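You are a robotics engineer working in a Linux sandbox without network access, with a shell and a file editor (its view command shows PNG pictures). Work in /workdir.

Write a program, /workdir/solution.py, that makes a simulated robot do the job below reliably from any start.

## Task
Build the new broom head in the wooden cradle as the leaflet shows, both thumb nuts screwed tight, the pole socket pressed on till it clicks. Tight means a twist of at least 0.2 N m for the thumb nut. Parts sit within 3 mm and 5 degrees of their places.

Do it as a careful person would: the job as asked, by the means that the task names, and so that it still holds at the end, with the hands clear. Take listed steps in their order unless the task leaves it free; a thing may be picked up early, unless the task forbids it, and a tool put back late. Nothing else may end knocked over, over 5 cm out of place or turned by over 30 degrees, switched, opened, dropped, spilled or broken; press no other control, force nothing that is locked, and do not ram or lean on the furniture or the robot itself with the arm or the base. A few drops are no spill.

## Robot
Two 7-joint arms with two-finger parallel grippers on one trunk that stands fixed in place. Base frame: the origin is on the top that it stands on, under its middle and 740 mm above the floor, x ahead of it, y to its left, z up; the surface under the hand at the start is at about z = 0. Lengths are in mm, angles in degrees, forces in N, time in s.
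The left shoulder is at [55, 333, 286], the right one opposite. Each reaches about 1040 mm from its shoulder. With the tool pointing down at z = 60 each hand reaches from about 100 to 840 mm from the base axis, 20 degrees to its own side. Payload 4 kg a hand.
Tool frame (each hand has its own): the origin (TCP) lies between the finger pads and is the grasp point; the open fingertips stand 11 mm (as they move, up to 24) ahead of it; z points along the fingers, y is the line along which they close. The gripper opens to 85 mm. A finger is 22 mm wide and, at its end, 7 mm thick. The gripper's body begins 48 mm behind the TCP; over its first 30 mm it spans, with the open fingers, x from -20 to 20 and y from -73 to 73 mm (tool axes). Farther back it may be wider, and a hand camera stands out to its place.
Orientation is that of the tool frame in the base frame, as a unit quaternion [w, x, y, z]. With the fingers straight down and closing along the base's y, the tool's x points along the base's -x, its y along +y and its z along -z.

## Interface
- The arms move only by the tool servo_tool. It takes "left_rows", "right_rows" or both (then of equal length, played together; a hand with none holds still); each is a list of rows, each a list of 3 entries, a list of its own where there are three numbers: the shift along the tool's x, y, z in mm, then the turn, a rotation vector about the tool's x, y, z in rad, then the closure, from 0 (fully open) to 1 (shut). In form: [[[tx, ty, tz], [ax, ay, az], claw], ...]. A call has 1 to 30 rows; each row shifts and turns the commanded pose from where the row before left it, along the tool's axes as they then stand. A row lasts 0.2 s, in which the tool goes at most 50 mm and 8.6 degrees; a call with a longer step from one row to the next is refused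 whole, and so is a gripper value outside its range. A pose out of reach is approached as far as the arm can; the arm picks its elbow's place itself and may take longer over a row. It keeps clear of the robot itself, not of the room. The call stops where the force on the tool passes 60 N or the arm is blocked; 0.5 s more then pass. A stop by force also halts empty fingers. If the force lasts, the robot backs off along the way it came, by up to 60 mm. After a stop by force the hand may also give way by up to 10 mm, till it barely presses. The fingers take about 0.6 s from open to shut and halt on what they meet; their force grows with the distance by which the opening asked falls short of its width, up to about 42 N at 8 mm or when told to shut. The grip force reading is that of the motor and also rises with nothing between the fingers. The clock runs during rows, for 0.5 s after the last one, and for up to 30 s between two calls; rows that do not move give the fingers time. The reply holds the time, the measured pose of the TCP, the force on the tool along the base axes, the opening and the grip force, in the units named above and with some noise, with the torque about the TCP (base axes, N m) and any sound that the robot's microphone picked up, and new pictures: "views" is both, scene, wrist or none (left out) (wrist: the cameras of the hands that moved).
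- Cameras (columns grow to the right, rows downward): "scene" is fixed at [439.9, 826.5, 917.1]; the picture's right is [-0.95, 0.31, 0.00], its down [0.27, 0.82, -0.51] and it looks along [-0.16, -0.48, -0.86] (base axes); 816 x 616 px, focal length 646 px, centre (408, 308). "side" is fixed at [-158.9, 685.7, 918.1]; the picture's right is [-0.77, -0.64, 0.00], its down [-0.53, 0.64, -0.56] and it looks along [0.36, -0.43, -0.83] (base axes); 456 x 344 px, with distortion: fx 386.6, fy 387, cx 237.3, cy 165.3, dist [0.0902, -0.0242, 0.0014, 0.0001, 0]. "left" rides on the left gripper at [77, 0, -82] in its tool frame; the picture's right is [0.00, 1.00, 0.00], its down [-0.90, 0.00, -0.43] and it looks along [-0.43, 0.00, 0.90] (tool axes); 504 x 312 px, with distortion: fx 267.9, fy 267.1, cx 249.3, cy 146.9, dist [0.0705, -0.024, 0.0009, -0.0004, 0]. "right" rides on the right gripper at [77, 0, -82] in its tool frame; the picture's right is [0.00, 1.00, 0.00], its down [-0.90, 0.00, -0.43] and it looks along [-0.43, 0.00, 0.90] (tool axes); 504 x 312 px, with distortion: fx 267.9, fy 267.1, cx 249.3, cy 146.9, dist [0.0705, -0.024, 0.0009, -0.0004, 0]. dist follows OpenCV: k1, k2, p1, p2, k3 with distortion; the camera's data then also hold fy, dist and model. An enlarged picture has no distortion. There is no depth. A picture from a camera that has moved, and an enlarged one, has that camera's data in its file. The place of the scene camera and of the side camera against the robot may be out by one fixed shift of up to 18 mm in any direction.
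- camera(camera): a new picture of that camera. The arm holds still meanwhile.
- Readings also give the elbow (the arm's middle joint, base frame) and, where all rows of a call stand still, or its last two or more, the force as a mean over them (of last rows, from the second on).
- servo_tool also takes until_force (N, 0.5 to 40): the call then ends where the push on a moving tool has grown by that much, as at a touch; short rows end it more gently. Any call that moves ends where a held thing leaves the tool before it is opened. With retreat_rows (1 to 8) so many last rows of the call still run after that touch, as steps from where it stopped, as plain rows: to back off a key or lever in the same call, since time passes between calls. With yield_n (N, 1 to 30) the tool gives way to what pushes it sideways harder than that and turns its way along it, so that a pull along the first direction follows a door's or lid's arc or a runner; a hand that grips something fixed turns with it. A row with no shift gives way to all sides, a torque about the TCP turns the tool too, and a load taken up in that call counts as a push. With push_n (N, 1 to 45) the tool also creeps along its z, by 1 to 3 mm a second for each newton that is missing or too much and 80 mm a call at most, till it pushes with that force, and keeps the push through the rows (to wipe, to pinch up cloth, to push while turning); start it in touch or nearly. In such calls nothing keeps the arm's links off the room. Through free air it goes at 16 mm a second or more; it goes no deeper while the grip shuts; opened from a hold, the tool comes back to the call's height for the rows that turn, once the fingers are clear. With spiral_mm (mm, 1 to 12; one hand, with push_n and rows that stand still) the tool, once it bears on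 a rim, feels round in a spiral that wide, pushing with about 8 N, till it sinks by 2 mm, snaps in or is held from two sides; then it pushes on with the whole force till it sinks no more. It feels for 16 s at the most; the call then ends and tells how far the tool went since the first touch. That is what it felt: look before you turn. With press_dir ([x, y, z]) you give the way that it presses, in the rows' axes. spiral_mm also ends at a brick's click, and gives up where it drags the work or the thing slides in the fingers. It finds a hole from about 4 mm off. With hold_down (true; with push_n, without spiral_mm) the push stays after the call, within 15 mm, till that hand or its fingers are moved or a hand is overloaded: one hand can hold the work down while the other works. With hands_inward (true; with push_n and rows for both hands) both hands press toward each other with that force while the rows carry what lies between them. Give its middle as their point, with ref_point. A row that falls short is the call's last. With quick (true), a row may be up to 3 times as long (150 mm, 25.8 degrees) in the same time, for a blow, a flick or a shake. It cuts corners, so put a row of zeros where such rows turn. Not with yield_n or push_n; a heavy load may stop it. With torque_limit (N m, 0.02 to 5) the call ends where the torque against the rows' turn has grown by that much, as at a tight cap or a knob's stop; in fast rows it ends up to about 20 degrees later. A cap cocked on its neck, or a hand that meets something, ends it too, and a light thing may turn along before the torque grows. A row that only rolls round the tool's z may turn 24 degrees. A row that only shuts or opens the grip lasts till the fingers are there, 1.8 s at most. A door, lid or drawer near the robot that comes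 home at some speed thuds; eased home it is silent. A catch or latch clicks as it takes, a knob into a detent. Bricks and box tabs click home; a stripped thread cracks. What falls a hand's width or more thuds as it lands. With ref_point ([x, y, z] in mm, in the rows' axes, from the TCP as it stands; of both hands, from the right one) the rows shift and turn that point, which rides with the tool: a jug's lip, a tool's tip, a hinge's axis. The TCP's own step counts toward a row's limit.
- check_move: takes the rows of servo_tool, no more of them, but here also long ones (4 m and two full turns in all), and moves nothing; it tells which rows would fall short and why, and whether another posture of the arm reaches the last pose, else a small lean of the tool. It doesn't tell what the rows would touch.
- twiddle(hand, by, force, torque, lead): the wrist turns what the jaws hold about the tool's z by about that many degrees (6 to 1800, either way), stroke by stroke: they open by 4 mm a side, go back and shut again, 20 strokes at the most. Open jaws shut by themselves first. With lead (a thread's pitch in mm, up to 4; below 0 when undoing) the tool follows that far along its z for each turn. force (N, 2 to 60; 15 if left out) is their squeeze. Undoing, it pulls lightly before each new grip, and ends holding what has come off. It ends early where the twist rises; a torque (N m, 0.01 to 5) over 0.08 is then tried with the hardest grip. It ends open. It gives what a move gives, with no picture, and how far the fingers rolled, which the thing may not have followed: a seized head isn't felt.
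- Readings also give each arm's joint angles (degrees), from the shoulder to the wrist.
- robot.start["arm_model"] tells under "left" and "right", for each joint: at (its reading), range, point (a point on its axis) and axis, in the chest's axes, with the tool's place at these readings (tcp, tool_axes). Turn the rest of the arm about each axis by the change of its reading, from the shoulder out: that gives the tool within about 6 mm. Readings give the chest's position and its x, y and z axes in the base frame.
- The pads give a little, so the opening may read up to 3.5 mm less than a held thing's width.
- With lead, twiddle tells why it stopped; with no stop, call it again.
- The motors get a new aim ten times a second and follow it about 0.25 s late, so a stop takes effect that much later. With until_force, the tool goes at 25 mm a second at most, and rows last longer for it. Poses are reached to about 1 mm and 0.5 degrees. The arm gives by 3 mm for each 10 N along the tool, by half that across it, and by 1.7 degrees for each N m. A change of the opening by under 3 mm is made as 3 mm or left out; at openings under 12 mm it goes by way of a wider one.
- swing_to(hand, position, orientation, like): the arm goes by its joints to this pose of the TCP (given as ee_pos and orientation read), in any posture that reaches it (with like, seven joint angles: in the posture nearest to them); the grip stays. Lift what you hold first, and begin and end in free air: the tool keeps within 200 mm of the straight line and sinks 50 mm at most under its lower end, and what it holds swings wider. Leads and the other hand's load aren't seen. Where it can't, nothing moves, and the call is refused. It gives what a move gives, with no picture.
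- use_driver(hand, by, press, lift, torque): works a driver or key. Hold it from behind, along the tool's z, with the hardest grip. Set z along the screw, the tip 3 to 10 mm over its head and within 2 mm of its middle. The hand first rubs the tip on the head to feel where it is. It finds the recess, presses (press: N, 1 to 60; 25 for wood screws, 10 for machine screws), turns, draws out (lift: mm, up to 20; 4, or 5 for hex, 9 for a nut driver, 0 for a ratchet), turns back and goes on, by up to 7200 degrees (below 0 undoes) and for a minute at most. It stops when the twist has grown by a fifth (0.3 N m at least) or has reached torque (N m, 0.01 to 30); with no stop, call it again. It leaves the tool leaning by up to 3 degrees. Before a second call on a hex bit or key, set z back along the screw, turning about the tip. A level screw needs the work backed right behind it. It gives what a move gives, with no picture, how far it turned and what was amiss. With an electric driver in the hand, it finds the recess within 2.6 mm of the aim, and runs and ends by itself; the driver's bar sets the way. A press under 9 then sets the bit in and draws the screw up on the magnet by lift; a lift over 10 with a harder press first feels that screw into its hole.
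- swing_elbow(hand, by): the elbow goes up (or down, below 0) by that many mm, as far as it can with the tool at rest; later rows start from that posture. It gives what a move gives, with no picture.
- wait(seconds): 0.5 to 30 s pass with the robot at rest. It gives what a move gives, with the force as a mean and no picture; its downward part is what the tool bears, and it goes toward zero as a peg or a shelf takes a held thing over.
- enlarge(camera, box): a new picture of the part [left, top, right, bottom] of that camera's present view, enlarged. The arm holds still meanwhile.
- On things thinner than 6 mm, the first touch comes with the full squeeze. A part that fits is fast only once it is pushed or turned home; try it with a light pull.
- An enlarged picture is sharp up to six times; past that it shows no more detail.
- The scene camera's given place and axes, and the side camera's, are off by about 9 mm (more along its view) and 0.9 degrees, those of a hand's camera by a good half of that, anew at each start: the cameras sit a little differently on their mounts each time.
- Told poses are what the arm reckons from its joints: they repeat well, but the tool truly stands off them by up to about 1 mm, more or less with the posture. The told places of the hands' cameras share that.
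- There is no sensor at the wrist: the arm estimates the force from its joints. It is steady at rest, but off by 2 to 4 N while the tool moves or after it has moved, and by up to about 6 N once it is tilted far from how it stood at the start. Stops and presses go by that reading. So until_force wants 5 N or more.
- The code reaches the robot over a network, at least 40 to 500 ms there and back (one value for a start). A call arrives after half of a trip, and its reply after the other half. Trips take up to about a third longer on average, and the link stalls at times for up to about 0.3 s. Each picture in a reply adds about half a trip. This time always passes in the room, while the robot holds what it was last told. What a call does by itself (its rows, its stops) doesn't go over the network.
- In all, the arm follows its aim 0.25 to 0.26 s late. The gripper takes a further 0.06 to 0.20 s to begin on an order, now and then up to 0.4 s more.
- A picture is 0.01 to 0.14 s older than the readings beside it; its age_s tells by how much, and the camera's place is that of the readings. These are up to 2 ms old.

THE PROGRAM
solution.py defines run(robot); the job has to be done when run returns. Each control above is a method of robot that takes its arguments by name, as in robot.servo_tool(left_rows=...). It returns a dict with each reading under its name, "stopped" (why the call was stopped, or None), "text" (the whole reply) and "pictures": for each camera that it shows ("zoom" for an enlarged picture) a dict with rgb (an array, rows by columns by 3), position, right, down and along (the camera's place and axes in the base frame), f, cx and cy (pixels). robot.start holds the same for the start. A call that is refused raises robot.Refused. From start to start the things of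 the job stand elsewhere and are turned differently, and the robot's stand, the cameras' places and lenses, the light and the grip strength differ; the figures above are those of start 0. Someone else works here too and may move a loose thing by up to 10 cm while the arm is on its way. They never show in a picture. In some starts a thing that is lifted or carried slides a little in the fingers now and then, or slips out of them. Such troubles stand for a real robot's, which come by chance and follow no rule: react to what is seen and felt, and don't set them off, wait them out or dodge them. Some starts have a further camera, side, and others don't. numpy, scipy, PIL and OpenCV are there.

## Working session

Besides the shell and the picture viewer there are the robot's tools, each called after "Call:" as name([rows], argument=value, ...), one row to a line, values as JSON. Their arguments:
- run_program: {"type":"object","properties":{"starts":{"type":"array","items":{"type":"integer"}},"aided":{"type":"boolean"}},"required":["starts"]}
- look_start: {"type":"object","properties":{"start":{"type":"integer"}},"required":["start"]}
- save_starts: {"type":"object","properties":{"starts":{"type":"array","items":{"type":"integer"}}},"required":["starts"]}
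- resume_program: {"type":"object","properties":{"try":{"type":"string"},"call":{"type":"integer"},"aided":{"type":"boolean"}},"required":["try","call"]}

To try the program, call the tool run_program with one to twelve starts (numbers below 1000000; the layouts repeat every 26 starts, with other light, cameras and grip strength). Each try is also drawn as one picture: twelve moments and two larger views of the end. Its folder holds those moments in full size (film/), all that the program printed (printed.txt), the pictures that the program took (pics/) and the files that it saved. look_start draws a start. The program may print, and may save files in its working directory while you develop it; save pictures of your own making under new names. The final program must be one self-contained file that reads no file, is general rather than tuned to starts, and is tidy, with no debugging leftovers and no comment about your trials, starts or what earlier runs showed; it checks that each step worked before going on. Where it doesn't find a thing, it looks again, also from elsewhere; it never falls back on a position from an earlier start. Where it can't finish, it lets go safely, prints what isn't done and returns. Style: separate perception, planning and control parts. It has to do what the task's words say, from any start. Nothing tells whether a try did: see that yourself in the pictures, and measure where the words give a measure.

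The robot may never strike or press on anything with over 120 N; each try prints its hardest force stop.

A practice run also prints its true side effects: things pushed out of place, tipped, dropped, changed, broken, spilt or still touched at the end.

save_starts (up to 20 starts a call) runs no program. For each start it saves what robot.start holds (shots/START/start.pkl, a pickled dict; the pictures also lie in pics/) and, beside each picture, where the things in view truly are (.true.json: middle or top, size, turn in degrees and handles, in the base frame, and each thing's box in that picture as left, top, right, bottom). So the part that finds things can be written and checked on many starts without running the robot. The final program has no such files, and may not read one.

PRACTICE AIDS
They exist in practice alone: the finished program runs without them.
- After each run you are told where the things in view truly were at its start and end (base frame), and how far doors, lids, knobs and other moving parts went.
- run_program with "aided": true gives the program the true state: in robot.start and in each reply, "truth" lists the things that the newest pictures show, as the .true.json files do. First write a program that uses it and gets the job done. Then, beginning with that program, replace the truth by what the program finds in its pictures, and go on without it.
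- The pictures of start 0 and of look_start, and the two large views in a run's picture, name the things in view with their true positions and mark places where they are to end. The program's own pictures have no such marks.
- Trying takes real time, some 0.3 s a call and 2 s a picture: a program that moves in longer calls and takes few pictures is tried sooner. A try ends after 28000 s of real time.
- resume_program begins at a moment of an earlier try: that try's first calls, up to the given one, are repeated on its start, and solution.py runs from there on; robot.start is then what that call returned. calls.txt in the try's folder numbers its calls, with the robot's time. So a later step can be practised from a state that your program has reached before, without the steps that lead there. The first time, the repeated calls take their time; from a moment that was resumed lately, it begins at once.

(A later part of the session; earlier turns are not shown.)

```bash
cd /workdir && sed -n 1,30p runs/048_start26149/notes.txt; echo ...; sed -n 70,190p runs/048_start26149/notes.txt
```

```text
[15] take_stock missing [] le0.17 ca0.18 cr0.37 fr0.30 co0.36 st0.24 st0.00 bl0.21 bl0.20 bl0.12 bl0.12 bl0.00 so0.40 nu0.32 nu0.28
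[41] take_stock missing [] cr0.37 le0.24 ca0.26 fr0.54 co0.37 st0.29 st0.00 bl0.45 bl0.41 bl0.26 bl0.22 bl0.00 so0.37 nu0.60 nu0.57
[41] plan 
[43] inspect frame l True sup 0.80 mid [375.  -54.5  24.5] moved [ 0.8  0.8  0.   0.  -0.   0.1] TRUE-EST [-0.  -1.5  0.5]
[45] inspect frame l True sup 0.79 mid [375.1 -54.6  24.5] moved [-0.1 -0.   0.   0.  -0.   0.1] TRUE-EST [-0.1 -1.4  0.5]
[51] pick left cost 0.0 tilt 0 w 55.9 t 146
[55] touch_down err [ 0.5 -0.1  0.1] F [-1.0, 1.0, 0.4]
[64] examine frame l True sup 0.88 mid [250.6 -40.   99.6] moved [-0.5  0.   1.1 -0.3 -0.4 -0. ] TRUE-EST [-0.6  0.  -0.6]
[64] bring ----- seated True h 0.0 real 142
[64] plan 
[67] inspect strip l True sup 0.83 mid [387.7 245.   49.9] moved [-0.9  0.3 -0.  -0.  -0.   0.1] TRUE-EST [-0.7 -0.   0.1]
[69] inspect strip l True sup 0.79 mid [388.2 243.4  49.9] moved [-1.7 -0.4  0.   0.  -0.  -0.3] TRUE-EST [-1.2  1.6  0.1]
[75] pick left cost 0.0 tilt 0 w 9.1 t 181
[78] line_up frame l None sup 0.73 mid [250.2 -39.4  98.4] moved [ 0.6  0.3  0.  -0.  -0.  -0.1] TRUE-EST [-0.2 -0.6  0.6]
[82] touch_down err [ 0.1 -0.2  0.7] F [0.4, -0.2, 2.3]
[91] examine strip l True sup 0.89 mid [250.4 -41.   63.8] moved [ 1.5 -0.4 -0.1 -0.7  0.1 -0.2] TRUE-EST [-0.4 -1.   0.2]
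[91] bring ----- seated True h 0.0 real 175
[91] plan 
[91] plan 
[91] plan 
[91] plan 
[97] inspect block r True sup 0.81 mid [238.3 218.   49.8] moved [-0.9 -0.8  0.  -0.  -0.  -0.2] TRUE-EST [-0.3  0.   0.2]
[100] inspect block r True sup 0.81 mid [238.2 218.4  49.8] moved [ 0.3  0.3 -0.  -0.   0.   0.1] TRUE-EST [-0.2 -0.4  0.2]
[106] pick right cost 0.7 tilt 0 w 9.9 t 230
[109] line_up frame r None sup 0.79 mid [250.6 -41.2  98.4] moved [-1.8 -0.4  0.   0.   0.   0.2] TRUE-EST [-0.6  0.2  0.6]
[113] touch_down err [-0.  -0.3  0.8] F [-0.3, -0.4, 1.3]
[122] examine block r True sup 0.75 mid [267.5 -87.4  63.9] moved [-0.2 -0.4 -0.1 -0.   0.3  0.1] TRUE-EST [-0.5  0.4  0.1]
[122] bring ----- seated True h 0.0 real 207
[122] plan 
[122] plan 
...
[243] plan 
[243] plan 
[246] inspect nut l True sup 0.85 mid [ 392.6 -244.8    8. ] moved [-0.4  1.4 -0.  -0.  -0.   0. ] TRUE-EST [ 0.4 -1.2 -0. ]
[249] inspect nut l True sup 0.80 mid [ 392.8 -245.     8. ] moved [ 0.2 -0.2 -0.   0.  -0.   0. ] TRUE-EST [ 0.2 -1.   0. ]
[255] pick left cost 0.0 tilt 0 w 27.0 t 469
[257] line_up frame l None sup 0.73 mid [252.2 -42.3  98.4] moved [-2.2 -0.8  0.   0.  -0.   0.2] TRUE-EST [-3.2  2.3  0.6]
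[260] touch_down err [ 0.4 -0.5  5.9] F [1.6, -0.2, -0.3]
[261] feel_round [-1.3  4.2 -5.1]
[262] touch_down err [-0.1  0.   0.8] F [-0.1, 0.2, -0.6]
[271] examine nut l True sup 0.79 mid [ 251.2 -140.3  126.3] moved [-0.2  0.3  0.1  0.1  0.3 -0. ] TRUE-EST [-0.2 -0.7 -0.3]
[271] bring ----- seated True h 1.0 real 444
[274] inspect nut l True sup 0.86 mid [ 251.  -140.3  126.3] moved [-0.2  0.1 -0.  -0.  -0.   0. ] TRUE-EST [-0.  -0.7 -0.3]
[278]    570s/550 twidd l [251.2, -141.4, 143.1] w 40.3 j7 166.9 F[0.5, -1.9, 0.4] M[0.18, 0.08, 0.06]   fingers rolled: 930.0 strokes: 6
[279]    641s/649 twidd l [251.7, -139.9, 141.9] w 40.3 j7 166.4 F[1.3, -2.7, 0.7] M[0.27, 0.16, 0.02]   fingers rolled: 900.0 strokes: 6
[280]    680s/709 twidd l [250.3, -139.8, 141.0] w 40.3 j7 107.3 F[-0.9, -0.4, -0.6] M[-0.05, 0.01, 0.04]  the twist at the wrist rose to the torque asked for fingers rolled: 322.0 strokes: 4
[290] examine nut l True sup 0.78 mid [ 251.4 -140.1  120.5] moved [ 0.4  0.2 -5.8  0.1 -0.2  0. ] TRUE-EST [-0.4 -0.9 -0.5]
[290] fasten ----- None h 0.6
[290] plan 
[294] inspect nut l True sup 0.81 mid [ 64.9 -65.1   8. ] moved [ 0.5  0.5  0.   0.  -0.  -0. ] TRUE-EST [ 0.1 -0.9  0. ]
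[297] inspect nut l True sup 0.74 mid [ 64.9 -64.9   8. ] moved [ 0.   0.2 -0.   0.  -0.  -0. ] TRUE-EST [ 0.1 -1.1  0. ]
[303] pick left cost 4.8 tilt 15 w 26.2 t 710
[306] line_up frame l None sup 0.50 mid [250.9 -45.2  98.4] moved [-2.9  1.4  0.  -0.   0.   1.1] TRUE-EST [-0.9  6.2  0.6]
[309] touch_down err [-0.3 -0.2  5.5] F [0.1, 0.0, 1.3]
[310] feel_round [ -3.5  -8.1 -10.9]
[311] touch_down err [ 0.2  0.  -5.4] F [1.3, -0.9, -0.2]
[314] watch nut l True sup 0.54 mid [244.3  47.4 119.7] moved [-0.9 -0.9 -0.3  1.5  0.8  0.1] TRUE-EST [ 0.7 -0.4  0.3]
[318] line_up frame l None sup 0.46 mid [251.4 -46.5  98.4] moved [-1.3 -0.5  0.   0.   0.  -0.4] TRUE-EST [-0.4  7.5  0.6]
[321] touch_down err [ 0.3 -0.2  5.1] F [0.8, -1.1, 0.3]
[322] feel_round [ -2.6  -8.4 -10.8]
[323] touch_down err [-0.2  0.4 -5.7] F [0.6, 0.4, 0.6]
[326] watch nut l True sup 0.50 mid [246.6  46.4 119.7] moved [-0.9 -0.9  0.   0.7 -0.   1.1] TRUE-EST [1.4 0.6 0.3]
[330] line_up frame l None sup 0.29 mid [251.4 -46.5  98.4] moved [0. 0. 0. 0. 0. 0.] TRUE-EST [-0.4  7.5  0.6]
[333] touch_down err [ 0.6 -0.6  5.3] F [0.4, -0.6, 2.0]
[334] feel_round [ 4.2 -6.9 -6. ]
[335] touch_down err [-0.5 -0.5 -4.3] F [0.1, -0.3, 0.8]
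[338] watch nut l True sup 0.47 mid [252.8  50.1 120.5] moved [-1.3  6.5  0.3 28.1 -0.7  1.4] TRUE-EST [ 2.2 -1.1  2.5]
[341] bring TROUBLE the nut did not go into its place
[344] touch_down err [ -1.8  -0.4 109.3] F [1.6, -2.0, 0.1]
[347] let_go 1
[353] examine cover l True sup 0.67 mid [250.7 -37.2 109.6] moved [ 3.1 -1.1  1.   0.1 -0.2 -0.5] TRUE-EST [ 0.3 -0.8 -0.6]
[368] make_sure [252.9  50.  120.2] -> 0.80 [254.1  49.4 123. ] TRUE-EST [-0.1 -0.4 -1. ] tilt 19/19
[368] find_fallen nut True
[368] recover 
[368] plan seat left 0.5 w26.8 1s
[371] inspect nut l True sup 0.87 mid [254.2  49.5 123. ] moved [ 0.   0.1 -0.  -0.   0.  -0. ] TRUE-EST [-0.2 -0.5 -1. ] tilt 19/19
[374] inspect nut l True sup 0.84 mid [253.9  49.1 123. ] moved [-0.1 -0.5  0.1  0.  -0.  -0. ] TRUE-EST [ 0.1 -0.1 -1. ] tilt 19/19
[380] pick left cost 0.5 tilt 15 w 26.2 t 959
[382] line_up frame l None sup 0.38 mid [251.4 -46.5  98.4] moved [0. 0. 0. 0. 0. 0.] TRUE-EST [-1.4  7.5  0.6]
[385] touch_down err [-0.6  0.3  6.2] F [-1.1, 0.9, -0.4]
[386] feel_round [ -8.3  -5.  -10.6]
[387] touch_down err [ 0.1 -0.1 -4.4] F [-0.2, -1.7, 1.8]
[394] watch nut l True sup 0.50 mid [240.7  49.9 119.7] moved [-0.2 -0.9 -1.3 -0.   0.3  0.8] TRUE-EST [0.3 0.1 0.3] tilt 1/0
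[399] line_up frame l None sup 0.44 mid [251.4 -46.5  98.4] moved [0. 0. 0. 0. 0. 0.] TRUE-EST [-1.4  7.5  0.6]
[402] touch_down err [-0.4 -0.   4.9] F [1.7, -1.0, 0.5]
[403] feel_round [  1.1  -8.4 -10.7]
[404] touch_down err [-0.2  0.1 -5.8] F [1.4, 0.5, 1.2]
[411] watch nut l True sup 0.50 mid [249.5  46.4 118.5] moved [-0.7 -0.9 -1.1  1.5  0.5  1. ] TRUE-EST [1.5 0.6 1.5] tilt 2/2
[416] line_up frame l None sup 0.27 mid [251.4 -46.5  98.4] moved [0. 0. 0. 0. 0. 0.] TRUE-EST [-0.4  7.5  0.6]
[419] touch_down err [ 0.6 -0.1  3.7] F [0.6, 0.5, 1.3]
[420] feel_round [  1.7 -10.  -10.5]
[421] touch_down err [ 0.   0.  -6.8] F [0.6, -1.0, 1.1]
[428] watch nut l True sup 0.49 mid [253.8  47.3 118.9] moved [ 0.3  2.4  0.3 -0.3  0.3  0.1] TRUE-EST [ 0.2 -1.3  1.1] tilt 1/0
[432] bring TROUBLE the nut did not go into its place
[438] touch_down err [ 0.1 -0.6 -2. ] F [1.1, 0.2, 0.6]
[441] let_go 1
[447] examine cover l True sup 0.67 mid [250.4 -38.6 109.2] moved [ 1.7 -0.8  0.6  0.1 -0.2  0.5] TRUE-EST [-0.4 -0.4 -0.2]
[462] make_sure [254.2  48.  122.9] -> 0.82 [254.4  48.1 122.8] TRUE-EST [-0.4 -0.1 -0.8] tilt 18/18
[462] find_fallen nut True
[462] recover 
[462] plan seat left 0.5 w26.8 1s
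[465] inspect nut l True sup 0.87 mid [254.2  47.9 122.8] moved [ 0.1 -0.3  0.1  0.  -0.   0. ] TRUE-EST [-0.2  0.1 -0.8] tilt 18/18
[468] inspect nut l True sup 0.84 mid [254.4  47.9 122.8] moved [ 0.1  0.2  0.  -0.  -0.  -0. ] TRUE-EST [-0.4  0.1 -0.8] tilt 18/18
[474] pick left cost 0.5 tilt 15 w 27.0 t 1165
[476] line_up frame l None sup 0.65 mid [250.4 -46.3  98.4] moved [ 0.2  1.1 -0.   0.   0.  -0.1] TRUE-EST [-0.4  6.3  0.6]
[479] touch_down err [-0.3 -0.1  6.3] F [1.0, -0.2, -0.2]
[480] feel_round [ -3.3  -6.9 -11. ]
[481] touch_down err [ 0.   0.  -4.7] F [-0.3, 1.0, 0.5]
[487] watch nut l True sup 0.60 mid [245.9  49.2 119.5] moved [-0.4  0.4 -1.2 -1.1 -0.9  0.5] TRUE-EST [ 0.1 -1.2  0.5] tilt 0/2
[491] line_up frame l None sup 0.68 mid [249.  -42.7  98.4] moved [ 3.6  1.3 -0.   0.   0.  -0.7] TRUE-EST [0.  3.7 0.6]
[494] touch_down err [ 0.3 -0.1  5. ] F [1.0, -1.1, 1.4]
[495] feel_round [-0.3  5.9 -5.1]
[496] touch_down err [ 0.  -0.1 -0.1] F [1.3, -0.7, 0.3]
[505] examine nut l True sup 0.74 mid [248.9  64.  126.6] moved [ 0.3 -0.2  1.3  1.4  1.2 -0. ] TRUE-EST [ 0.1 -1.  -0.6] tilt 0/1
[505] bring ----- seated True h 1.5 real 1795
[508] inspect nut l True sup 0.84 mid [248.8  64.  126.6] moved [-0.1 -0.1  0.   0.  -0.   0. ] TRUE-EST [ 0.2 -1.  -0.6] tilt 0/1
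[512]    1313s/1892 twidd l [250.0, 63.5, 142.9] w 40.7 j7 175.7 F[-0.5, -0.1, -0.3] M[-0.15, -0.04, -0.07]   fingers rolled: 950.0 strokes: 6
[513]    1384s/1986 twidd l [250.8, 63.2, 141.4] w 40.3 j7 175.2 F[0.7, -0.6, -0.2] M[0.04, 0.12, -0.07]   fingers rolled: 900.0 strokes: 6
[514]    1424s/2039 twidd l [250.5, 63.5, 139.8] w 39.9 j7 115.9 F[0.4, 0.7, -0.4] M[-0.14, 0.15, -0.03]  the twist at the wrist rose to the torque asked for fingers rolled: 322.0 strokes: 4
[523] examine nut l True sup 0.75 mid [250.9  63.6 120.5] moved [ 1.4  1.6 -6.1  0.5  0.5 -0. ] TRUE-EST [-0.9 -0.6 -0.5] tilt 0/2
[523] fasten ----- None h 1.1
[533] tell_ends socket r True sup 0.85 mid [ 297.5 -221.7   14.1] moved [ -2.4   2.   60.9   0.  177.7  -7.8] TRUE-EST [-0.5  0.7 -0.1]
[533] plan table right 5.1 w30 1s
[536] inspect socket r True sup 0.78 mid [ 297.  -221.3   14.1] moved [-0.3  0.   0.7 -0.   0.8 -0. ] TRUE-EST [ 0.   0.3 -0.1]
[539] inspect socket r True sup 0.80 mid [ 297.2 -221.3   14.1] moved [-0.1 -0.  -0.1 -0.  -0.1  0. ] TRUE-EST [-0.2  0.3 -0.1]
[545] pick right cost 5.1 tilt 19 w 30.0 t 1467
[549] touch_down err [ 0.3 -0.6 -0.5] F [0.5, 0.2, 0.5]
[552] bring ----- seated False h inf real 2081
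[552] plan 
[558] inspect socket l True sup 0.68 mid [ 281.4 -438.9   14.8] moved [-2.1  0.   0.5 -0.   0.1 -0. ] TRUE-EST [-0.4 -1.1 -0.8]
[561] inspect socket l True sup 0.68 mid [ 281.2 -439.1   14.8] moved [ 0.3  0.   0.  -0.   0.1 -0. ] TRUE-EST [-0.2 -0.9 -0.8]
[567] pick left cost 12.4 tilt 32 w 29.3 t 1499
[570] line_up cover l None sup 0.71 mid [251.6 -38.  108.6] moved [ 2.2 -2.1 -0.   0.  -0.   0.2] TRUE-EST [-0.6 -0.   0.4]
[573] touch_down err [0.1 0.1 0.6] F [0.4, -2.2, 3.0]
[582] examine socket l True sup 0.81 mid [250.9 -38.2 155.8] moved [-0.1 -0.6  0.3  0.5  0.1 -0. ] TRUE-EST [ 0.1 -0.8 -0.8]
[582] bring ----- seated True h 1.1 real 2119
[587] touch_down err [ 0.6  0.1 -1.3] F [0.1, 0.6, 0.1]
[589]    1538s/2139 servo l [251.4, -38.1, 199.0] w 0.0 j7 -3.3 F[-2.1, 7.1, 29.5] M[0.14, 0.13, 0.04] {'push_n': 30}  heard: snap
[599] examine socket l True sup 0.80 mid [251.3 -38.4 145.5] moved [  0.1   0.2 -10.3  -0.    0.4  -0. ] TRUE-EST [-0.3  0.4 -0.5]
[599] fasten ----- None h 0.9
[605] examine cover l True sup 0.75 mid [251.3 -37.8 109.1] moved [ 0.2  0.4  0.5  0.2 -0.2 -0.1] TRUE-EST [-0.3 -0.2 -0.1]
[606]    1558s/2153 swing l [355.6, -76.1, 246.1] w 85.1 j7 -28.2 F[-0.2, -0.2, -0.4] M[-0.01, 0.02, -0.02]  
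[609]    1562s/2156 swing l [232.0, -146.6, 245.8] w 85.1 j7 23.8 F[1.5, 0.3, 0.0] M[-0.12, 0.19, 0.12]  
[611] off_centre [1.5 1.7] true [[251.0, -38.0]]
[612]    1565s/2159 swing l [252.3, -135.6, 233.1] w 85.1 j7 18.5 F[0.1, 0.1, 0.6] M[-0.09, -0.11, -0.04]  
[614] inspect cover l True sup 0.87 mid [251.4 -37.  108.6] moved [ 0.9  0.2 -0.   0.  -0.  -0. ] TRUE-EST [-0.4 -1.   0.4]
[615]    1568s/2161 servo l [251.8, -113.4, 156.1] w 72.6 j7 17.3 F[-1.2, 0.0, -0.3] M[0.01, -0.23, 0.07]  
[616]    1569s/2162 servo l [251.8, -110.2, 141.2] w 72.6 j7 17.1 F[0.5, 1.2, 0.3] M[-0.2, 0.1, 0.06]  
[617]    1571s/2163 servo l [251.8, -102.5, 112.4] w 72.6 j7 16.7 F[1.1, -0.9, -1.0] M[0.2, 0.13, 0.12] {'until_force': 10} 
[618]    1572s/2168 servo l [251.4, -102.7, 112.5] w 55.9 j7 16.6 F[0.0, 1.3, 1.3] M[-0.43, 0.13, 0.02]  
[619]    1574s/2175 servo l [250.7, -103.4, 112.6] w 55.9 j7 16.5 F[0.3, 0.5, 1.4] M[-0.29, 0.3, 0.01] {'until_force': 12} 
[620]    1575s/2178 servo l [250.7, -103.5, 112.5] w 71.8 j7 16.5 F[0.5, 0.4, 0.2] M[-0.04, 0.14, 0.01]  
```

```bash
cd /workdir && cat src/60_job.py
```

```text
# ======================================================================================
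# The job
# ======================================================================================

NUT_TORQUE = 0.4
PRESS_FORCES = (20, 30, 38, 45)
ATTEMPTS = 12
MOST_BUMPS = 3
CENTRED = 1.6  # a head this near the middle of the cradle is left as it lies


class Builder:
    """Puts the broom head together, part by part."""

    def __init__(self, robot):
        self.world = World(robot.start)
        self.rig = Rig(robot, self.world)
        self.scout = Scout(self.rig, self.world)
        self.hand = HANDS[0]
        self.thing = None  # the part being worked on
        self.held = None  # its pose in the tool frame
        self.to_do = [(kind, place) for kind, (_, places) in SEATS.items() for place in places]

    @property
    def arm(self):
        return self.rig.arms[self.hand]

    def base_of(self, kind):
        return self.world.all(SEATS[kind][0])[0]

    def seat(self, kind, place):
        return self.base_of(kind).pose @ shift(*place)

    def hand_costs(self):
        return {hand: 0.0 if hand == self.hand else 0.7 for hand in HANDS}

    # ---- Taking and setting down

    def face(self, hand, tool, joints):
        """Brings an open hand to where it looks at the part from behind a tool pose."""
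        self.rig.park(other_hand(hand))
        self.rig.arms[hand].grip(85)
        self.rig.travel(hand, [(tool @ shift(z=-LOOK_BACK), joints)])

    def approach(self, reach):
        """Comes up to the part, looking from afar and from near; False where it has to be planned anew."""
        thing, known, self.hand = self.thing, self.thing.pose, reach.hand
        self.face(reach.hand, known @ reach.grasp.pose, reach.joints)
        for back in (55, LOOK_BACK, None):
            seen = self.scout.inspect(self.hand, thing)
            if seen and max(difference(known, thing.pose)) > 12:
                return False
            if seen and back != 55:
                return True
            if not seen and back != LOOK_BACK:
                raise Trouble(f"the {thing.kind} is not where it was")
            self.arm.move(thing.pose @ reach.grasp.pose @ shift(z=-back))

    def close_on(self, thing, reach):
        """Grips the part in front of a hand, which becomes the working one."""
        arm, grasp = self.rig.arms[reach.hand], reach.grasp
        tool = thing.pose @ grasp.pose
        arm.closure = closure_for(opening_for(grasp.width))
        arm.move(tool @ shift(z=-45), rest=2)
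        arm.move(tool @ shift(z=-30), speed=40)
        if arm.home_in(tool, speed=25, until_force=10)["stopped"] and difference(arm.measured, tool)[0] > 3:
            raise Trouble(f"the fingers met something on their way to the {thing.kind}")
        arm.grip(0)
        if abs(arm.width - grasp.width) > 3.5 or arm.width < 1.5:
            raise Trouble(f"the fingers did not close on the {thing.kind}")
        self.hand, arm.held_width = reach.hand, arm.width
        self.held = motion(step_of(inverse(arm.measured) @ tool) * (1, 0, 1, 0, 1, 0)) @ inverse(grasp.pose)

    def pick(self, reach):
        """Takes and lifts the part in front of the hand."""
        self.world.grips.append(self.thing.pose @ reach.grasp.pose)
        self.close_on(self.thing, reach)
        self.thing.origins.append(self.thing.pose)
        self.lift(lift_way(self.thing, self.world))

    def lift(self, way):
        """Raises the held part by the shifts of a way, gently at first."""
        arm, start = self.arm, self.arm.aim
        for step in way:
            gentle = start[:3, 3] + step - arm.aim[:3, 3]
            arm.move(shift(*gentle * min(1, 35 / np.linalg.norm(gentle))) @ arm.aim, speed=50)
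            if np.linalg.norm(gentle) > 35:
                arm.move(shift(*step) @ start)
        self.thing.pose = arm.aim @ self.held

    def lift_clear(self):
        self.thing.pose = self.arm.aim @ self.held
        self.lift(lift_way(self.thing, self.world)[-1:] * UPWARD)

    def carry(self, goals):
        """Swings the held part to the first goal (tool pose, joint angles) there is a way to; returns its index."""
        thing, balls = self.thing, self.thing.shape.balls()
        self.world.things.remove(thing)
        self.rig.loads[self.hand] = np.c_[carry(self.held, balls[:, :3]), balls[:, 3]]
        try:
            return self.rig.travel(self.hand, goals)
        finally:
            thing.pose = self.arm.measured @ self.held
            self.world.things.append(thing)
            self.rig.loads[self.hand] = np.zeros((0, 4))

    def carry_over(self, goals):
        """Takes the held part over the easiest of the goal poses, and returns that one."""
        arm, kind, options = self.arm, self.thing.kind, []
        surroundings = self.rig.surroundings(self.hand, [self.thing])
        for goal in goals:
            tool = goal @ inverse(self.held)
            costs, joints = landing_postures(self.rig.planner, self.hand, kind, tool, arm.width, surroundings, slack=2)
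            if len(costs):
                costs = costs + np.abs(joints - arm.joints).max(1) / 120
                options.append((costs.min(), goal, hover(kind, tool), joints[costs.argmin()]))
        options.sort(key=lambda option: option[0])
        return options[self.carry([option[2:] for option in options])][1]

    def hand_over(self, handling, grasp):
        """Passes the held part to the other hand, and returns that one's grasp."""
        giver, taker, thing = self.arm, self.rig.arms[other_hand(self.hand)], self.thing
        ways = handling.meetings(giver.hand, grasp._replace(pose=inverse(self.held)))
        self.carry([(tool, joints) for cost, tool, joints in ways if np.isfinite(cost)])
        if not self.measure_hold():
            raise Trouble(f"the {thing.kind} was not seen in the fingers")
        options = handling.second_grasps(taker.hand, grasp._replace(pose=inverse(self.held)))
        reach = handling.takeover(taker.hand, options, thing.pose, giver.joints, giver.width)
        if not reach.hand:
            raise NoWay(f"the other hand cannot get at the {thing.kind}")
        self.face(taker.hand, thing.pose @ reach.grasp.pose, reach.joints)
        try:
            self.close_on(thing, reach)
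        finally:
            idle = self.rig.arms[other_hand(self.hand)]
            idle.release()
            self.rig.park(idle.hand)
        return reach.grasp

    def lower(self, goal, feel):
        """Lowers the held part till it bears, and returns its height over the goal."""
        arm, depth, tool = self.arm, SEAT_DEPTH[self.thing.kind], goal @ inverse(self.held)
        arm.move(raised(tool, depth + 22))
        arm.move(raised(tool, depth + 5), speed=25, until_force=8)
        height = arm.feel_down(tool) if feel else arm.touch_down(tool)
        self.thing.pose = arm.measured @ self.held
        return height

    def measure_hold(self, base=None):
        """Learns from the other hand's camera how the part now sits in the fingers; False where that sees nothing."""
        self.thing.pose = self.arm.measured @ self.held
        seen = self.scout.watch(self.hand, self.thing, base)
        self.held = inverse(self.arm.measured) @ self.thing.pose
        return seen

    def insert(self, goal):
        """Brings the held part into its seat. Where it stops off its level, the other hand looks why."""
        thing, base = self.thing, self.base_of(self.thing.kind)
        on_base, press_fit = inverse(base.pose) @ goal, thing.kind == "socket"
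        for slack in (0, 0, 0) if thing.kind in ROUND else (0, 2.5, 5):
            if thing.kind != "frame":
                self.scout.line_up(self.hand, base)
            goal = base.pose @ on_base
            height = self.lower(goal, feel=True)
            if height < 2.5 and (press_fit or height > -2.5):
                return
            seen = self.measure_hold(base)
            self.rig.park(other_hand(self.hand))
            if thing.sits_in(goal, slack) if seen else press_fit:
                return
            self.lift_clear()
        raise Trouble(f"the {thing.kind} did not go into its place")

    def set_down(self, goal):
        """Sets the held part down away from the broom head."""
        self.lower(goal, feel=goal[2, 3] > 3 and goal[2, 2] > 0.9)
        self.thing.pose[2, 3] = goal[2, 3]

    def drag(self, reach, goal):
        """Bears on the part in front of the hand with the shut fingertips and draws it to a goal."""
        arm, tool = self.arm, self.thing.pose @ reach.grasp.pose
        arm.closure = 1.0
        arm.move(tool @ shift(z=-45), rest=3)
        arm.move(tool @ shift(z=-16), speed=40)
        arm.home_in(tool @ shift(z=6), speed=10, until_force=6)
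        arm.move(raised(arm.measured, -3), speed=10)
        arm.move(goal @ inverse(self.thing.pose) @ arm.aim, speed=25, until_force=18)
        self.thing.pose = goal

    def let_go(self):
        """Frees the working hand: what it holds goes back to where it was taken from, or else straight down."""
        if self.arm.held_width:
            try:
                self.rig.park(other_hand(self.hand))
                self.lift_clear()
                self.set_down(self.carry_over(self.thing.origins))
            except Dropped:
                pass
            except Trouble:
                self.arm.touch_down(raised(self.arm.measured, -self.thing.corners[:, 2].min()))
        if self.arm.closure:
            self.arm.release(70)

    def choose(self, kind, place):
        """The handling and the plan for the loose part that is easiest to take to a place."""
        for thing in self.world.loose(kind):
            if kind == "socket" and not thing.examined:
                self.thing = thing
                if not self.scout.tell_ends(nearest_hand(thing), thing):
                    raise Trouble(f"the {kind} is not where it was")
                thing.examined = True
        handlings = [Handling(self.rig.planner, thing, self.seat(kind, place)) for thing in self.world.loose(kind)]
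        plans = [(handling, handling.plan(self.hand_costs())) for handling in handlings]
        if not any(plan.reach.hand for _, plan in plans):
            self.thing = next(iter(self.world.loose(kind)), None)
            raise NoWay(f"no {kind} was found that a hand can take")
        return min(plans, key=lambda pair: pair[1].reach.cost)

    def bring(self, kind, place):
        """One go at taking a loose part to its place, or to somewhere from which that is easier."""
        handling, (reach, route, goals) = self.choose(kind, place)
        self.thing = handling.thing
        if not self.approach(reach):
            return
        if route == "drag":
            self.drag(reach, goals[0])
        else:
            self.pick(reach)
        if route == "table":
            self.set_down(self.carry_over(goals))
        if route in ("table", "drag"):
            self.arm.release()
            if self.thing.fallen:
                self.find_again(kind, self.thing.middle, anyhow=True)
            return
        if route == "other hand":
            grasp = self.hand_over(handling, reach.grasp)
            if not (grasp.seating or self.hand_over(handling, grasp).seating):
                raise Trouble(f"no hand got a fit grip on the {kind}")
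        self.insert(self.carry_over(goals))
        self.arm.release()
        if not self.scout.examine(self.hand, self.thing):
            raise Trouble(f"the {kind} is not where it was let go")
        self.note_seat(self.thing)
        if not self.thing.seated:
            raise Trouble(f"the {kind} does not sit in its place")

    def note_seat(self, thing):
        """Marks a part as seated if it was seen in one of its places."""
        for seat in [self.seat(thing.kind, place) for place in SEATS[thing.kind][1]]:
            if thing.sits_in(seat):
                thing.seated = True
                if thing.kind not in ROUND:
                    thing.level(seat[2, 3])

    def find_again(self, kind, point, anyhow):
        """Looks for the part being worked on: as it stood at the start, or else however it may lie."""
        likely = [self.seat(kind, place) for place in SEATS[kind][1] if not self.occupant(kind, place)]
        if anyhow and self.thing in self.world.loose(kind):
            self.world.things.remove(self.thing)
            likely += [self.thing.pose, *self.thing.origins]
        else:
            self.scout.search(self.hand, point)
        if self.scout.missing(kind):
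            thing = self.scout.find_fallen(self.hand, kind, point, likely)
            if thing:
                self.note_seat(thing)

    # ---- Screwing and pressing

    def get_over(self, height, width):
        """Brings a hand straight over the seated part, and returns its pose at this height on the part."""
        self.hand, tool, joints = plan_upright(self.rig.planner, self.thing, height, width, self.hand_costs())
        self.face(self.hand, tool, joints)
        if self.thing.kind == "nut" and not self.scout.inspect(self.hand, self.thing):
            raise Trouble("the nut is not on its stud")
        tool[:2, 3] = self.thing.pose[:2, 3]
        self.arm.closure = closure_for(width)
        self.arm.move(raised(tool, 35), rest=2)
        self.arm.move(raised(tool, 22), speed=40)
        return tool

    def tighten(self):
        """Screws the nut down till the twist rises to the torque."""
        tool = self.get_over(27, 42)
        if self.arm.home_in(tool, speed=25, until_force=10)["stopped"]:
            raise Trouble("the fingers met something on their way to the nut")
        for _ in range(5):
            reason = self.arm.screw(1800, NUT_TORQUE, 1)["stopped"]
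            if reason:
                break
        if "torque asked" not in (reason or ""):
            raise Trouble("the nut did not get tight")

    def press(self):
        """Presses the socket down with the shut fingers, harder and harder till it clicks."""
        tool = self.get_over(60 + fingertip(0), 0)
        arm = self.arm
        arm.touch_down(tool)
        if not any("heard: snap" in arm.move(arm.aim, rest=10, push_n=force)["text"] for force in PRESS_FORCES):
            arm.move(raised(arm.aim, -3), speed=5, rest=3)
        arm.move(raised(arm.measured, 40))

    def fasten(self, place):
        """Screws or presses the seated part home, and looks whether it got there."""
        thing = self.thing
        (self.tighten if thing.kind == "nut" else self.press)()
        self.arm.release()
        home = raised(self.seat(thing.kind, place), -HOME_TRAVEL[thing.kind])
        if not self.scout.examine(self.hand, thing) or thing.off_level(home) > SEATED:
            raise Trouble(f"the {thing.kind} was not seen to be home")

    # ---- Putting things right

    def face_head(self, part, goal):
        """Brings a hand in front of a long part of the head that is to go to a goal, and returns its reach."""
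        riders = [thing for thing in self.world.things if thing.seated and thing.kind not in ROUND]
        reach = Handling(self.rig.planner, part, goal, riders).pick_for(part, [goal], self.hand_costs())
        if not reach.hand:
            raise NoWay("no hand can get at the head")
        self.hand = reach.hand
        self.face(reach.hand, part.pose @ reach.grasp.pose, reach.joints)
        return reach

    def reseat(self, frame, seat):
        """Lifts the head a little and sets it into the cradle."""
        goal = min(seat_variants(frame.kind, seat), key=lambda variant: difference(variant, frame.pose)[1])
        reach = self.face_head(frame, goal)
        try:
            self.close_on(frame, reach)
            self.arm.move(raised(self.arm.aim, 12), speed=25)
            self.arm.move(raised(goal @ inverse(self.held), 16), speed=25)
            self.arm.feel_down(goal @ inverse(self.held))
        finally:
            self.arm.release()
        return goal

    def check_head(self):
        """Looks whether what has been built lies level in the cradle, and sets it back where it has ridden up."""
        parts = [thing for thing in self.world.things if thing.seated]
        if not parts:
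            return
        frame, seat = self.base_of("strip"), self.seat("frame", SEATS["frame"][1][0])
        top = next((part for part in parts if part.kind == "cover"), frame)
        places = [inverse(frame.pose) @ part.pose for part in parts]

        def put_head(pose):
            for part, place in zip(parts, places):
                part.pose = pose @ place

        for _ in range(3):
            known = frame.pose
            if not self.scout.examine(self.hand, top):
                raise Trouble("the head is no longer in the cradle")
            put_head(top.pose @ inverse(places[parts.index(top)]))
            try:
                if frame.sits_in(seat):
                    return
                known = self.reseat(frame, seat)
            finally:
                put_head(known)
        raise Trouble("the head does not lie level in the cradle")

    def centre_head(self):
        """Slides the finished head to the middle of its play in the cradle; False where it lies there already.

        The cover has play on the frame too, so only part of its offset is taken out.
        """
        cover = self.base_of("socket")
        offset = self.scout.off_centre(self.hand, cover, self.base_of("frame"))
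        if np.linalg.norm(offset) < CENTRED:
            return False
        try:
            reach = self.face_head(cover, cover.pose)
            self.scout.inspect(self.hand, cover)
            self.close_on(cover, reach)
            self.arm.home_in(shift(*-0.75 * offset) @ self.arm.measured, speed=5, rest=3, until_force=12)
        except Trouble as error:
            print(f"While centring the head: {error}.")
        if self.arm.closure:
            self.arm.release()
        return True

    def recover(self, kind, trouble, anyhow):
        """After a trouble: frees the hands, checks the head and finds the part again."""
        thing = self.thing
        point = trouble.point if isinstance(trouble, Dropped) else (thing or self.base_of(kind)).middle
        self.let_go()
        self.check_head()
        if thing and thing.seated:
            thing.seated = False
            if self.scout.examine(self.hand, thing):
                self.note_seat(thing)
        if not (thing and thing.seated):
            self.find_again(kind, point, anyhow or bool(thing and (thing.origins or thing.fallen)))

    # ---- The whole job

    def occupant(self, kind, place):
        """The part that is seated at a place, if any."""
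        spot = self.seat(kind, place)[:2, 3]
        return next((thing for thing in self.world.all(kind)
                     if thing.seated and np.linalg.norm(thing.pose[:2, 3] - spot) < 10), None)

    def install(self, kind, place):
        """Fills one place, going on from what is then seen where a step does not work out."""
        self.thing, trouble, troubles = None, None, 0
        for _ in range(ATTEMPTS):
            try:
                if trouble:
                    self.recover(kind, trouble, anyhow=troubles % 2 == 0)
                trouble = None
                if not self.occupant(kind, place):
                    self.bring(kind, place)
                if self.occupant(kind, place):
                    self.thing = self.occupant(kind, place)
                    if kind in HOME_TRAVEL:
                        self.fasten(place)
                    return
            except Trouble as error:
                if self.rig.bumps >= MOST_BUMPS:
                    raise
                print(f"While fitting the {kind}: {error}.")
                trouble, troubles = error, troubles + 1
        raise trouble or Trouble(f"the {kind} could not be brought to its place")

    def build(self):
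        self.scout.survey()
        while self.to_do:
            self.install(*self.to_do[0])
            self.to_do.pop(0)
        self.check_head()
        for _ in range(2):
            if not self.centre_head():
                break
            self.check_head()

    def stand_back(self):
        """Lets go of anything that is held and takes both hands away, as far as that can be done safely."""
        for step in (self.let_go, lambda: self.rig.park(self.hand), lambda: self.rig.park(other_hand(self.hand))):
            try:
                step()
            except Exception as trouble:
                print(f"While standing back: {trouble}.")


def run(robot):
    builder = Builder(robot)
    try:
        builder.build()
        print("The broom head is built.")
    except Exception as trouble:
        left = ", ".join(kind for kind, _ in builder.to_do) or "the last check of the head"
        print(f"Stopped because {trouble}. Not done: {left}.")
    builder.stand_back()
```

```bash
cd /workdir && cat src/50_scout.py
```

```text
# ======================================================================================
# Looking round
# ======================================================================================

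COUNTS = {"leaflet": 1, "carton": 1, "cradle": 1, "frame": 1, "cover": 1, "strip": 1, "block": 4, "socket": 1,
          "nut": 2}
# Stations (eye, target) for looking over the table; y counts toward the hand's own side.
FIRST_STATIONS = [((340, 130, 520), (450, 100, 0)), ((340, 230, 520), (370, 490, 0)), ((400, 230, 500), (200, 260, 0))]
FURTHER_STATIONS = [((300, 20, 480), (200, 60, 0)), ((300, 330, 480), (520, 330, 0)), ((380, 280, 480), (230, 560, 0))]
# The share of its outline that the pictures must bear out for a part that is expected, one that is being sought,
# and one that a close look has just found.
LEAST_SUPPORT = 0.45
FALLEN_SUPPORT = 0.58
FAINT_SUPPORT = 0.35


class Scout:
    """Takes the hand cameras round the table and keeps the world up to date."""

    def __init__(self, rig, world):
        self.rig, self.world = rig, world
        self.cameras = {hand: Camera() for hand in HANDS}

    def _view(self, hand, picture):
        arm, other = self.rig.arms[hand], self.rig.arms[other_hand(hand)]
        robot = np.r_[MAST_BALLS, self.rig.planner.body(hand, arm.joints)[:15],
                      self.rig.planner.body(other.hand, other.joints, other.width)] * (1, 1, 1, 0.9)
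        if arm.measured[2, 3] > 240:
            self.cameras[hand].learn_cast(picture["rgb"])
        return View(picture, self.cameras[hand], arm.measured, arm.width, robot)

    def view(self, hand):
        return self._view(hand, self.rig.arms[hand].picture())

    def zoom(self, hand, whole, points, margin):
        """An enlarged view of points that show in the whole view just taken."""
        box = whole.box_round(points, margin)
        if box[2] - box[0] > 0.8 * whole.size[0]:
            return whole
        return View(self.rig.arms[hand].picture(box), whole.camera, whole.tool, self.rig.arms[hand].width, whole.robot)

    def view_from(self, hand, poses, least_gap=12):
        """The view from the easiest of the tool poses in a list, or no view where none can be reached."""
        self.rig.park(other_hand(hand))
        try:
            self.rig.travel(hand, self.rig.ranked(hand, poses, least_gap))
        except NoWay:
            return []
        return [self.view(hand)]

    # ---- The whole table

    def overlook(self, stations, views):
        """Adds views from the stations to the given ones."""
        for hand, side in zip(HANDS, (1, -1)):
            for station in stations:
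                eye, target = np.multiply(station, (1, side, 1))
                views += self.view_from(hand, [camera_pose(eye, target, heading)
                                               for heading in (0, 25, -25, 155, 180, 205)])
        return views

    def take_stock(self, views, bounds=None):
        """Adds the missing things that the views show, and returns the kinds that are still missing."""
        world = self.world
        for kind, count in COUNTS.items():
            known = [thing for thing in world.things if thing.kind in COUNTS]
            if len(world.all(kind)) < count:
                found = identify(kind, views, bounds or world.bounds(), known, count - len(world.all(kind)))
                world.things += found
                if found and kind + " holder" in SHAPES and not world.all(kind + " holder"):
                    world.things.append(holder_of(kind + " holder", found, views))
        return [kind for kind, count in COUNTS.items() if len(world.all(kind)) < count]

    def calibrate(self, hand, overviews):
        """Turns the hand over the empty cradle to learn how its camera sits, and returns the new views."""
        cradle, views = self.world.all("cradle")[0], []
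        for heading, along, height in [(-135, 0, 250), (-45, 0, 160), (45, 0, 250), (135, 0, 160),
                                       (90, 70, 200), (-90, -70, 200)]:
            for extra in (0, 60, 140):
                pose = cradle.pose @ shift(along, 0, height + extra) @ turn("z", heading) @ DOWN
                found = self.view_from(hand, [pose @ turn("x", lean) for lean in (0, -12, 12)])
                views += found
                if found:
                    break
        earlier = [view for view in overviews if view.camera is self.cameras[hand]]
        if calibrate(views + earlier, cradle, self.world.besides(cradle)) < 0.5:
            raise Trouble(f"the {hand} camera could not be calibrated on the cradle")
        return views

    def survey(self):
        """Finds all the things on the table and calibrates both cameras."""
        views = [self._view(hand, self.rig.robot.start["pictures"][hand]) for hand in HANDS]
        for stations in (FIRST_STATIONS, FURTHER_STATIONS):
            self.world.things = []
            self.world.widen(*table_extent(self.overlook(stations, views)))
            if not self.take_stock(views):
                break
        if not (self.world.all("cradle") and self.world.all("leaflet")):
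            raise Trouble("the cradle and the leaflet were not both found")
        self.world.floor = 0.0
        for hand in HANDS[::-1]:
            views += self.calibrate(hand, views)
        self.world.things = self.world.all("cradle")
        self.take_stock(views)

    # ---- Single things

    def _adopt(self, thing, seen, least=LEAST_SUPPORT):
        thing.score = seen.score
        if seen.score > least:
            thing.pose = seen.pose
        return seen.score > least

    def inspect(self, hand, thing):
        """Refines the place of a thing in front of the hand; False where it is not seen there."""
        whole, others = self.view(hand), self.world.besides(thing)
        spread = [6, 6, 0, 0, 0, 0 if thing.kind in ROUND and abs(thing.pose[2, 2]) > 0.9 else 5]
        seen = refine(thing, [self.zoom(hand, whole, thing.corners, 12)], spread, others)
        if thing.kind in ("frame", "cover") and seems_slid(seen, whole, others):
            return False
        return self._adopt(thing, seen, FAINT_SUPPORT if thing.fallen and not thing.seated else LEAST_SUPPORT)

    def line_up(self, hand, base):
        """Refines the place of the part under the hand."""
        self._adopt(base, refine(base, [self.view(hand)], [3, 3, 0, 0, 0, 1], self.world.besides(base)))

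    def look_round(self, hand, point, distance, lean, count, thing=None):
        """Yields up to count views of a point from well apart, the easiest first; the thing must show in them."""
        self.rig.park(other_hand(hand))
        other = self.rig.arms[other_hand(hand)]
        robot = np.r_[MAST_BALLS, self.rig.planner.body(other.hand, other.joints, other.width)]
        eyes = {heading: point + distance * (turn("z", heading) @ turn("y", lean))[:3, 2]
                for heading in range(0, 360, 20)}
        if thing:
            shares = {heading: in_sight(thing, eye, self.world.besides(thing), robot) for heading, eye in eyes.items()}
            eyes = {heading: eye for heading, eye in eyes.items() if shares[heading] > 0.5 * max(shares.values())}
        for _ in range(count):
            poses = [camera_pose(eye, point, heading + roll) for heading, eye in eyes.items()
                     for roll in (0, 45, -45, 90, -90, 180)]
            for view in self.view_from(hand, poses, least_gap=22):
                side = unit((view.eye - point)[:2])
                eyes = {heading: eye for heading, eye in eyes.items() if unit((eye - point)[:2]) @ side < 0.3}
                yield view

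    def side_views(self, hand, thing, distance, margin):
        """Enlarged views of a thing from two sides."""
        return [self.zoom(hand, whole, thing.corners, margin)
                for whole in self.look_round(hand, thing.middle, distance, 50, 2, thing)]

    def examine(self, hand, thing):
        """Measures the whole pose of a thing from two sides; False where it is not seen there."""
        views, pivot = self.side_views(hand, thing, 280, 16), thing.pose @ shift(*thing.shape.middle)
        spread = [4, 4, 14, 5, 5, 0] if thing.kind in ROUND else [4, 4, 14, 7, 3, 2]
        return self._adopt(thing, refine(thing, views, spread, self.world.besides(thing), pivot))

    def off_centre(self, hand, thing, base):
        """The level shift from a base to the thing on it, as the same views show both; zero where they do not."""
        views = self.side_views(hand, thing, 280, 16)
        top, bottom = (refine(each, views, [3, 3, 2, 0, 0, 1], self.world.besides(each)) for each in (thing, base))
        return (top.pose - bottom.pose)[:2, 3] * (min(top.score, bottom.score) > LEAST_SUPPORT)

    def tell_ends(self, hand, thing):
        """Finds out which way round a lying socket is."""
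        views, others = self.side_views(hand, thing, 280, 12), self.world.besides(thing)
        turned = Thing(thing.kind, shift(*thing.middle) @ turn("z", 180) @ shift(*-thing.middle) @ thing.pose)
        return self._adopt(thing, max((refine(guess, views, [6, 6, 1, 0, 0, 6], others) for guess in (thing, turned)),
                                      key=lambda guess: guess.score))

    def watch(self, hand, thing, base=None):
        """Lets the other hand measure where a held thing is: against the part under it, where one is given."""
        views = self.side_views(other_hand(hand), thing, 360, 30)
        seen = refine_held(thing, views, self.world.besides(thing), self.rig.arms[hand].measured @ shift(z=12))
        seen_base = base and refine(base, views, [3, 3, 1, 0, 0, 1], self.world.besides(base, thing))
        if base and seen_base.score > LEAST_SUPPORT:
            seen.pose = base.pose @ inverse(seen_base.pose) @ seen.pose
        return self._adopt(thing, seen)

    # ---- Things that are not where they were

    def missing(self, kind):
        return len(self.world.all(kind)) < COUNTS[kind]

    def search(self, hand, point):
        """Looks again round a point, and over the whole table if a loose thing is still missing then."""
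        world = self.world
        views = list(self.look_round(hand, np.r_[point[:2], 0], 430, 20, 3))
        for kind in SEATS:
            doubted = [thing for thing in world.loose(kind)
                       if not thing.fallen and np.linalg.norm(thing.middle[:2] - point[:2]) < 200]
            world.things = world.besides(*doubted, *(world.all(kind + " holder") if doubted else []))
        if set(self.take_stock(views, world.bounds(point, 260))) & set(SEATS):
            self.take_stock(self.overlook(FIRST_STATIONS + FURTHER_STATIONS, views))

    def look_closely(self, guess):
        """The part as it seems to lie in close views of a guess."""
        hand, known, views = nearest_hand(guess), self.world.things, []
        for whole in self.look_round(hand, guess.middle, 300, 45, 3, guess):
            views.append(self.zoom(hand, whole, guess.corners, 25))
        if not views:
            return Thing(guess.kind, guess.pose)
        reach = np.linalg.norm(guess.shape.high - guess.shape.low) / 2 + 35
        closer = find_anyhow(guess.kind, views, self.world.bounds(guess.middle, reach), known)
        return pin_down([Thing(guess.kind, guess.pose), *closer], views, known)

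    def make_sure(self, guess):
        """The fallen part as it lies, where a close look is sure of it or two such looks agree; else None."""
        thing, agreed = self.look_closely(guess), False
        if LEAST_SUPPORT < thing.score <= FALLEN_SUPPORT and thing.kind not in ROUND and thing.pose[2, 2] < 0.9:
            first, thing = thing, self.look_closely(thing)
            agreed = thing.score > LEAST_SUPPORT and alike(first, thing)
        thing.fallen = thing.examined = True
        return thing if agreed or thing.score > FALLEN_SUPPORT else None

    def _guesses(self, hand, kind, point, likely):
        """Yields guesses of a lost part: in the likely poses, round a point, and then all over the table."""
        world, tried = self.world, []
        views = list(self.look_round(hand, np.r_[point[:2], 30], 430, 35, 3))
        for reach, most in ((260, 2), (np.inf, 6)):
            if np.isinf(reach):
                self.overlook(FIRST_STATIONS + FURTHER_STATIONS, views)
            yield from find_in_place(kind, views, world.things, likely)[:1]
            for guess in find_anyhow(kind, views, world.bounds(point, reach), world.things):
                if len(tried) < most and all(np.linalg.norm(guess.middle - spot) > 40 for spot in tried):
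                    tried.append(guess.middle)
                    yield guess

    def find_fallen(self, hand, kind, point, likely):
        """Seeks a part that may lie anyhow, and adds it to the world; None where it is not found."""
        for guess in self._guesses(hand, kind, point, likely):
            thing = self.make_sure(guess)
            if thing:
                self.world.things.append(thing)
                return thing
        return None
```

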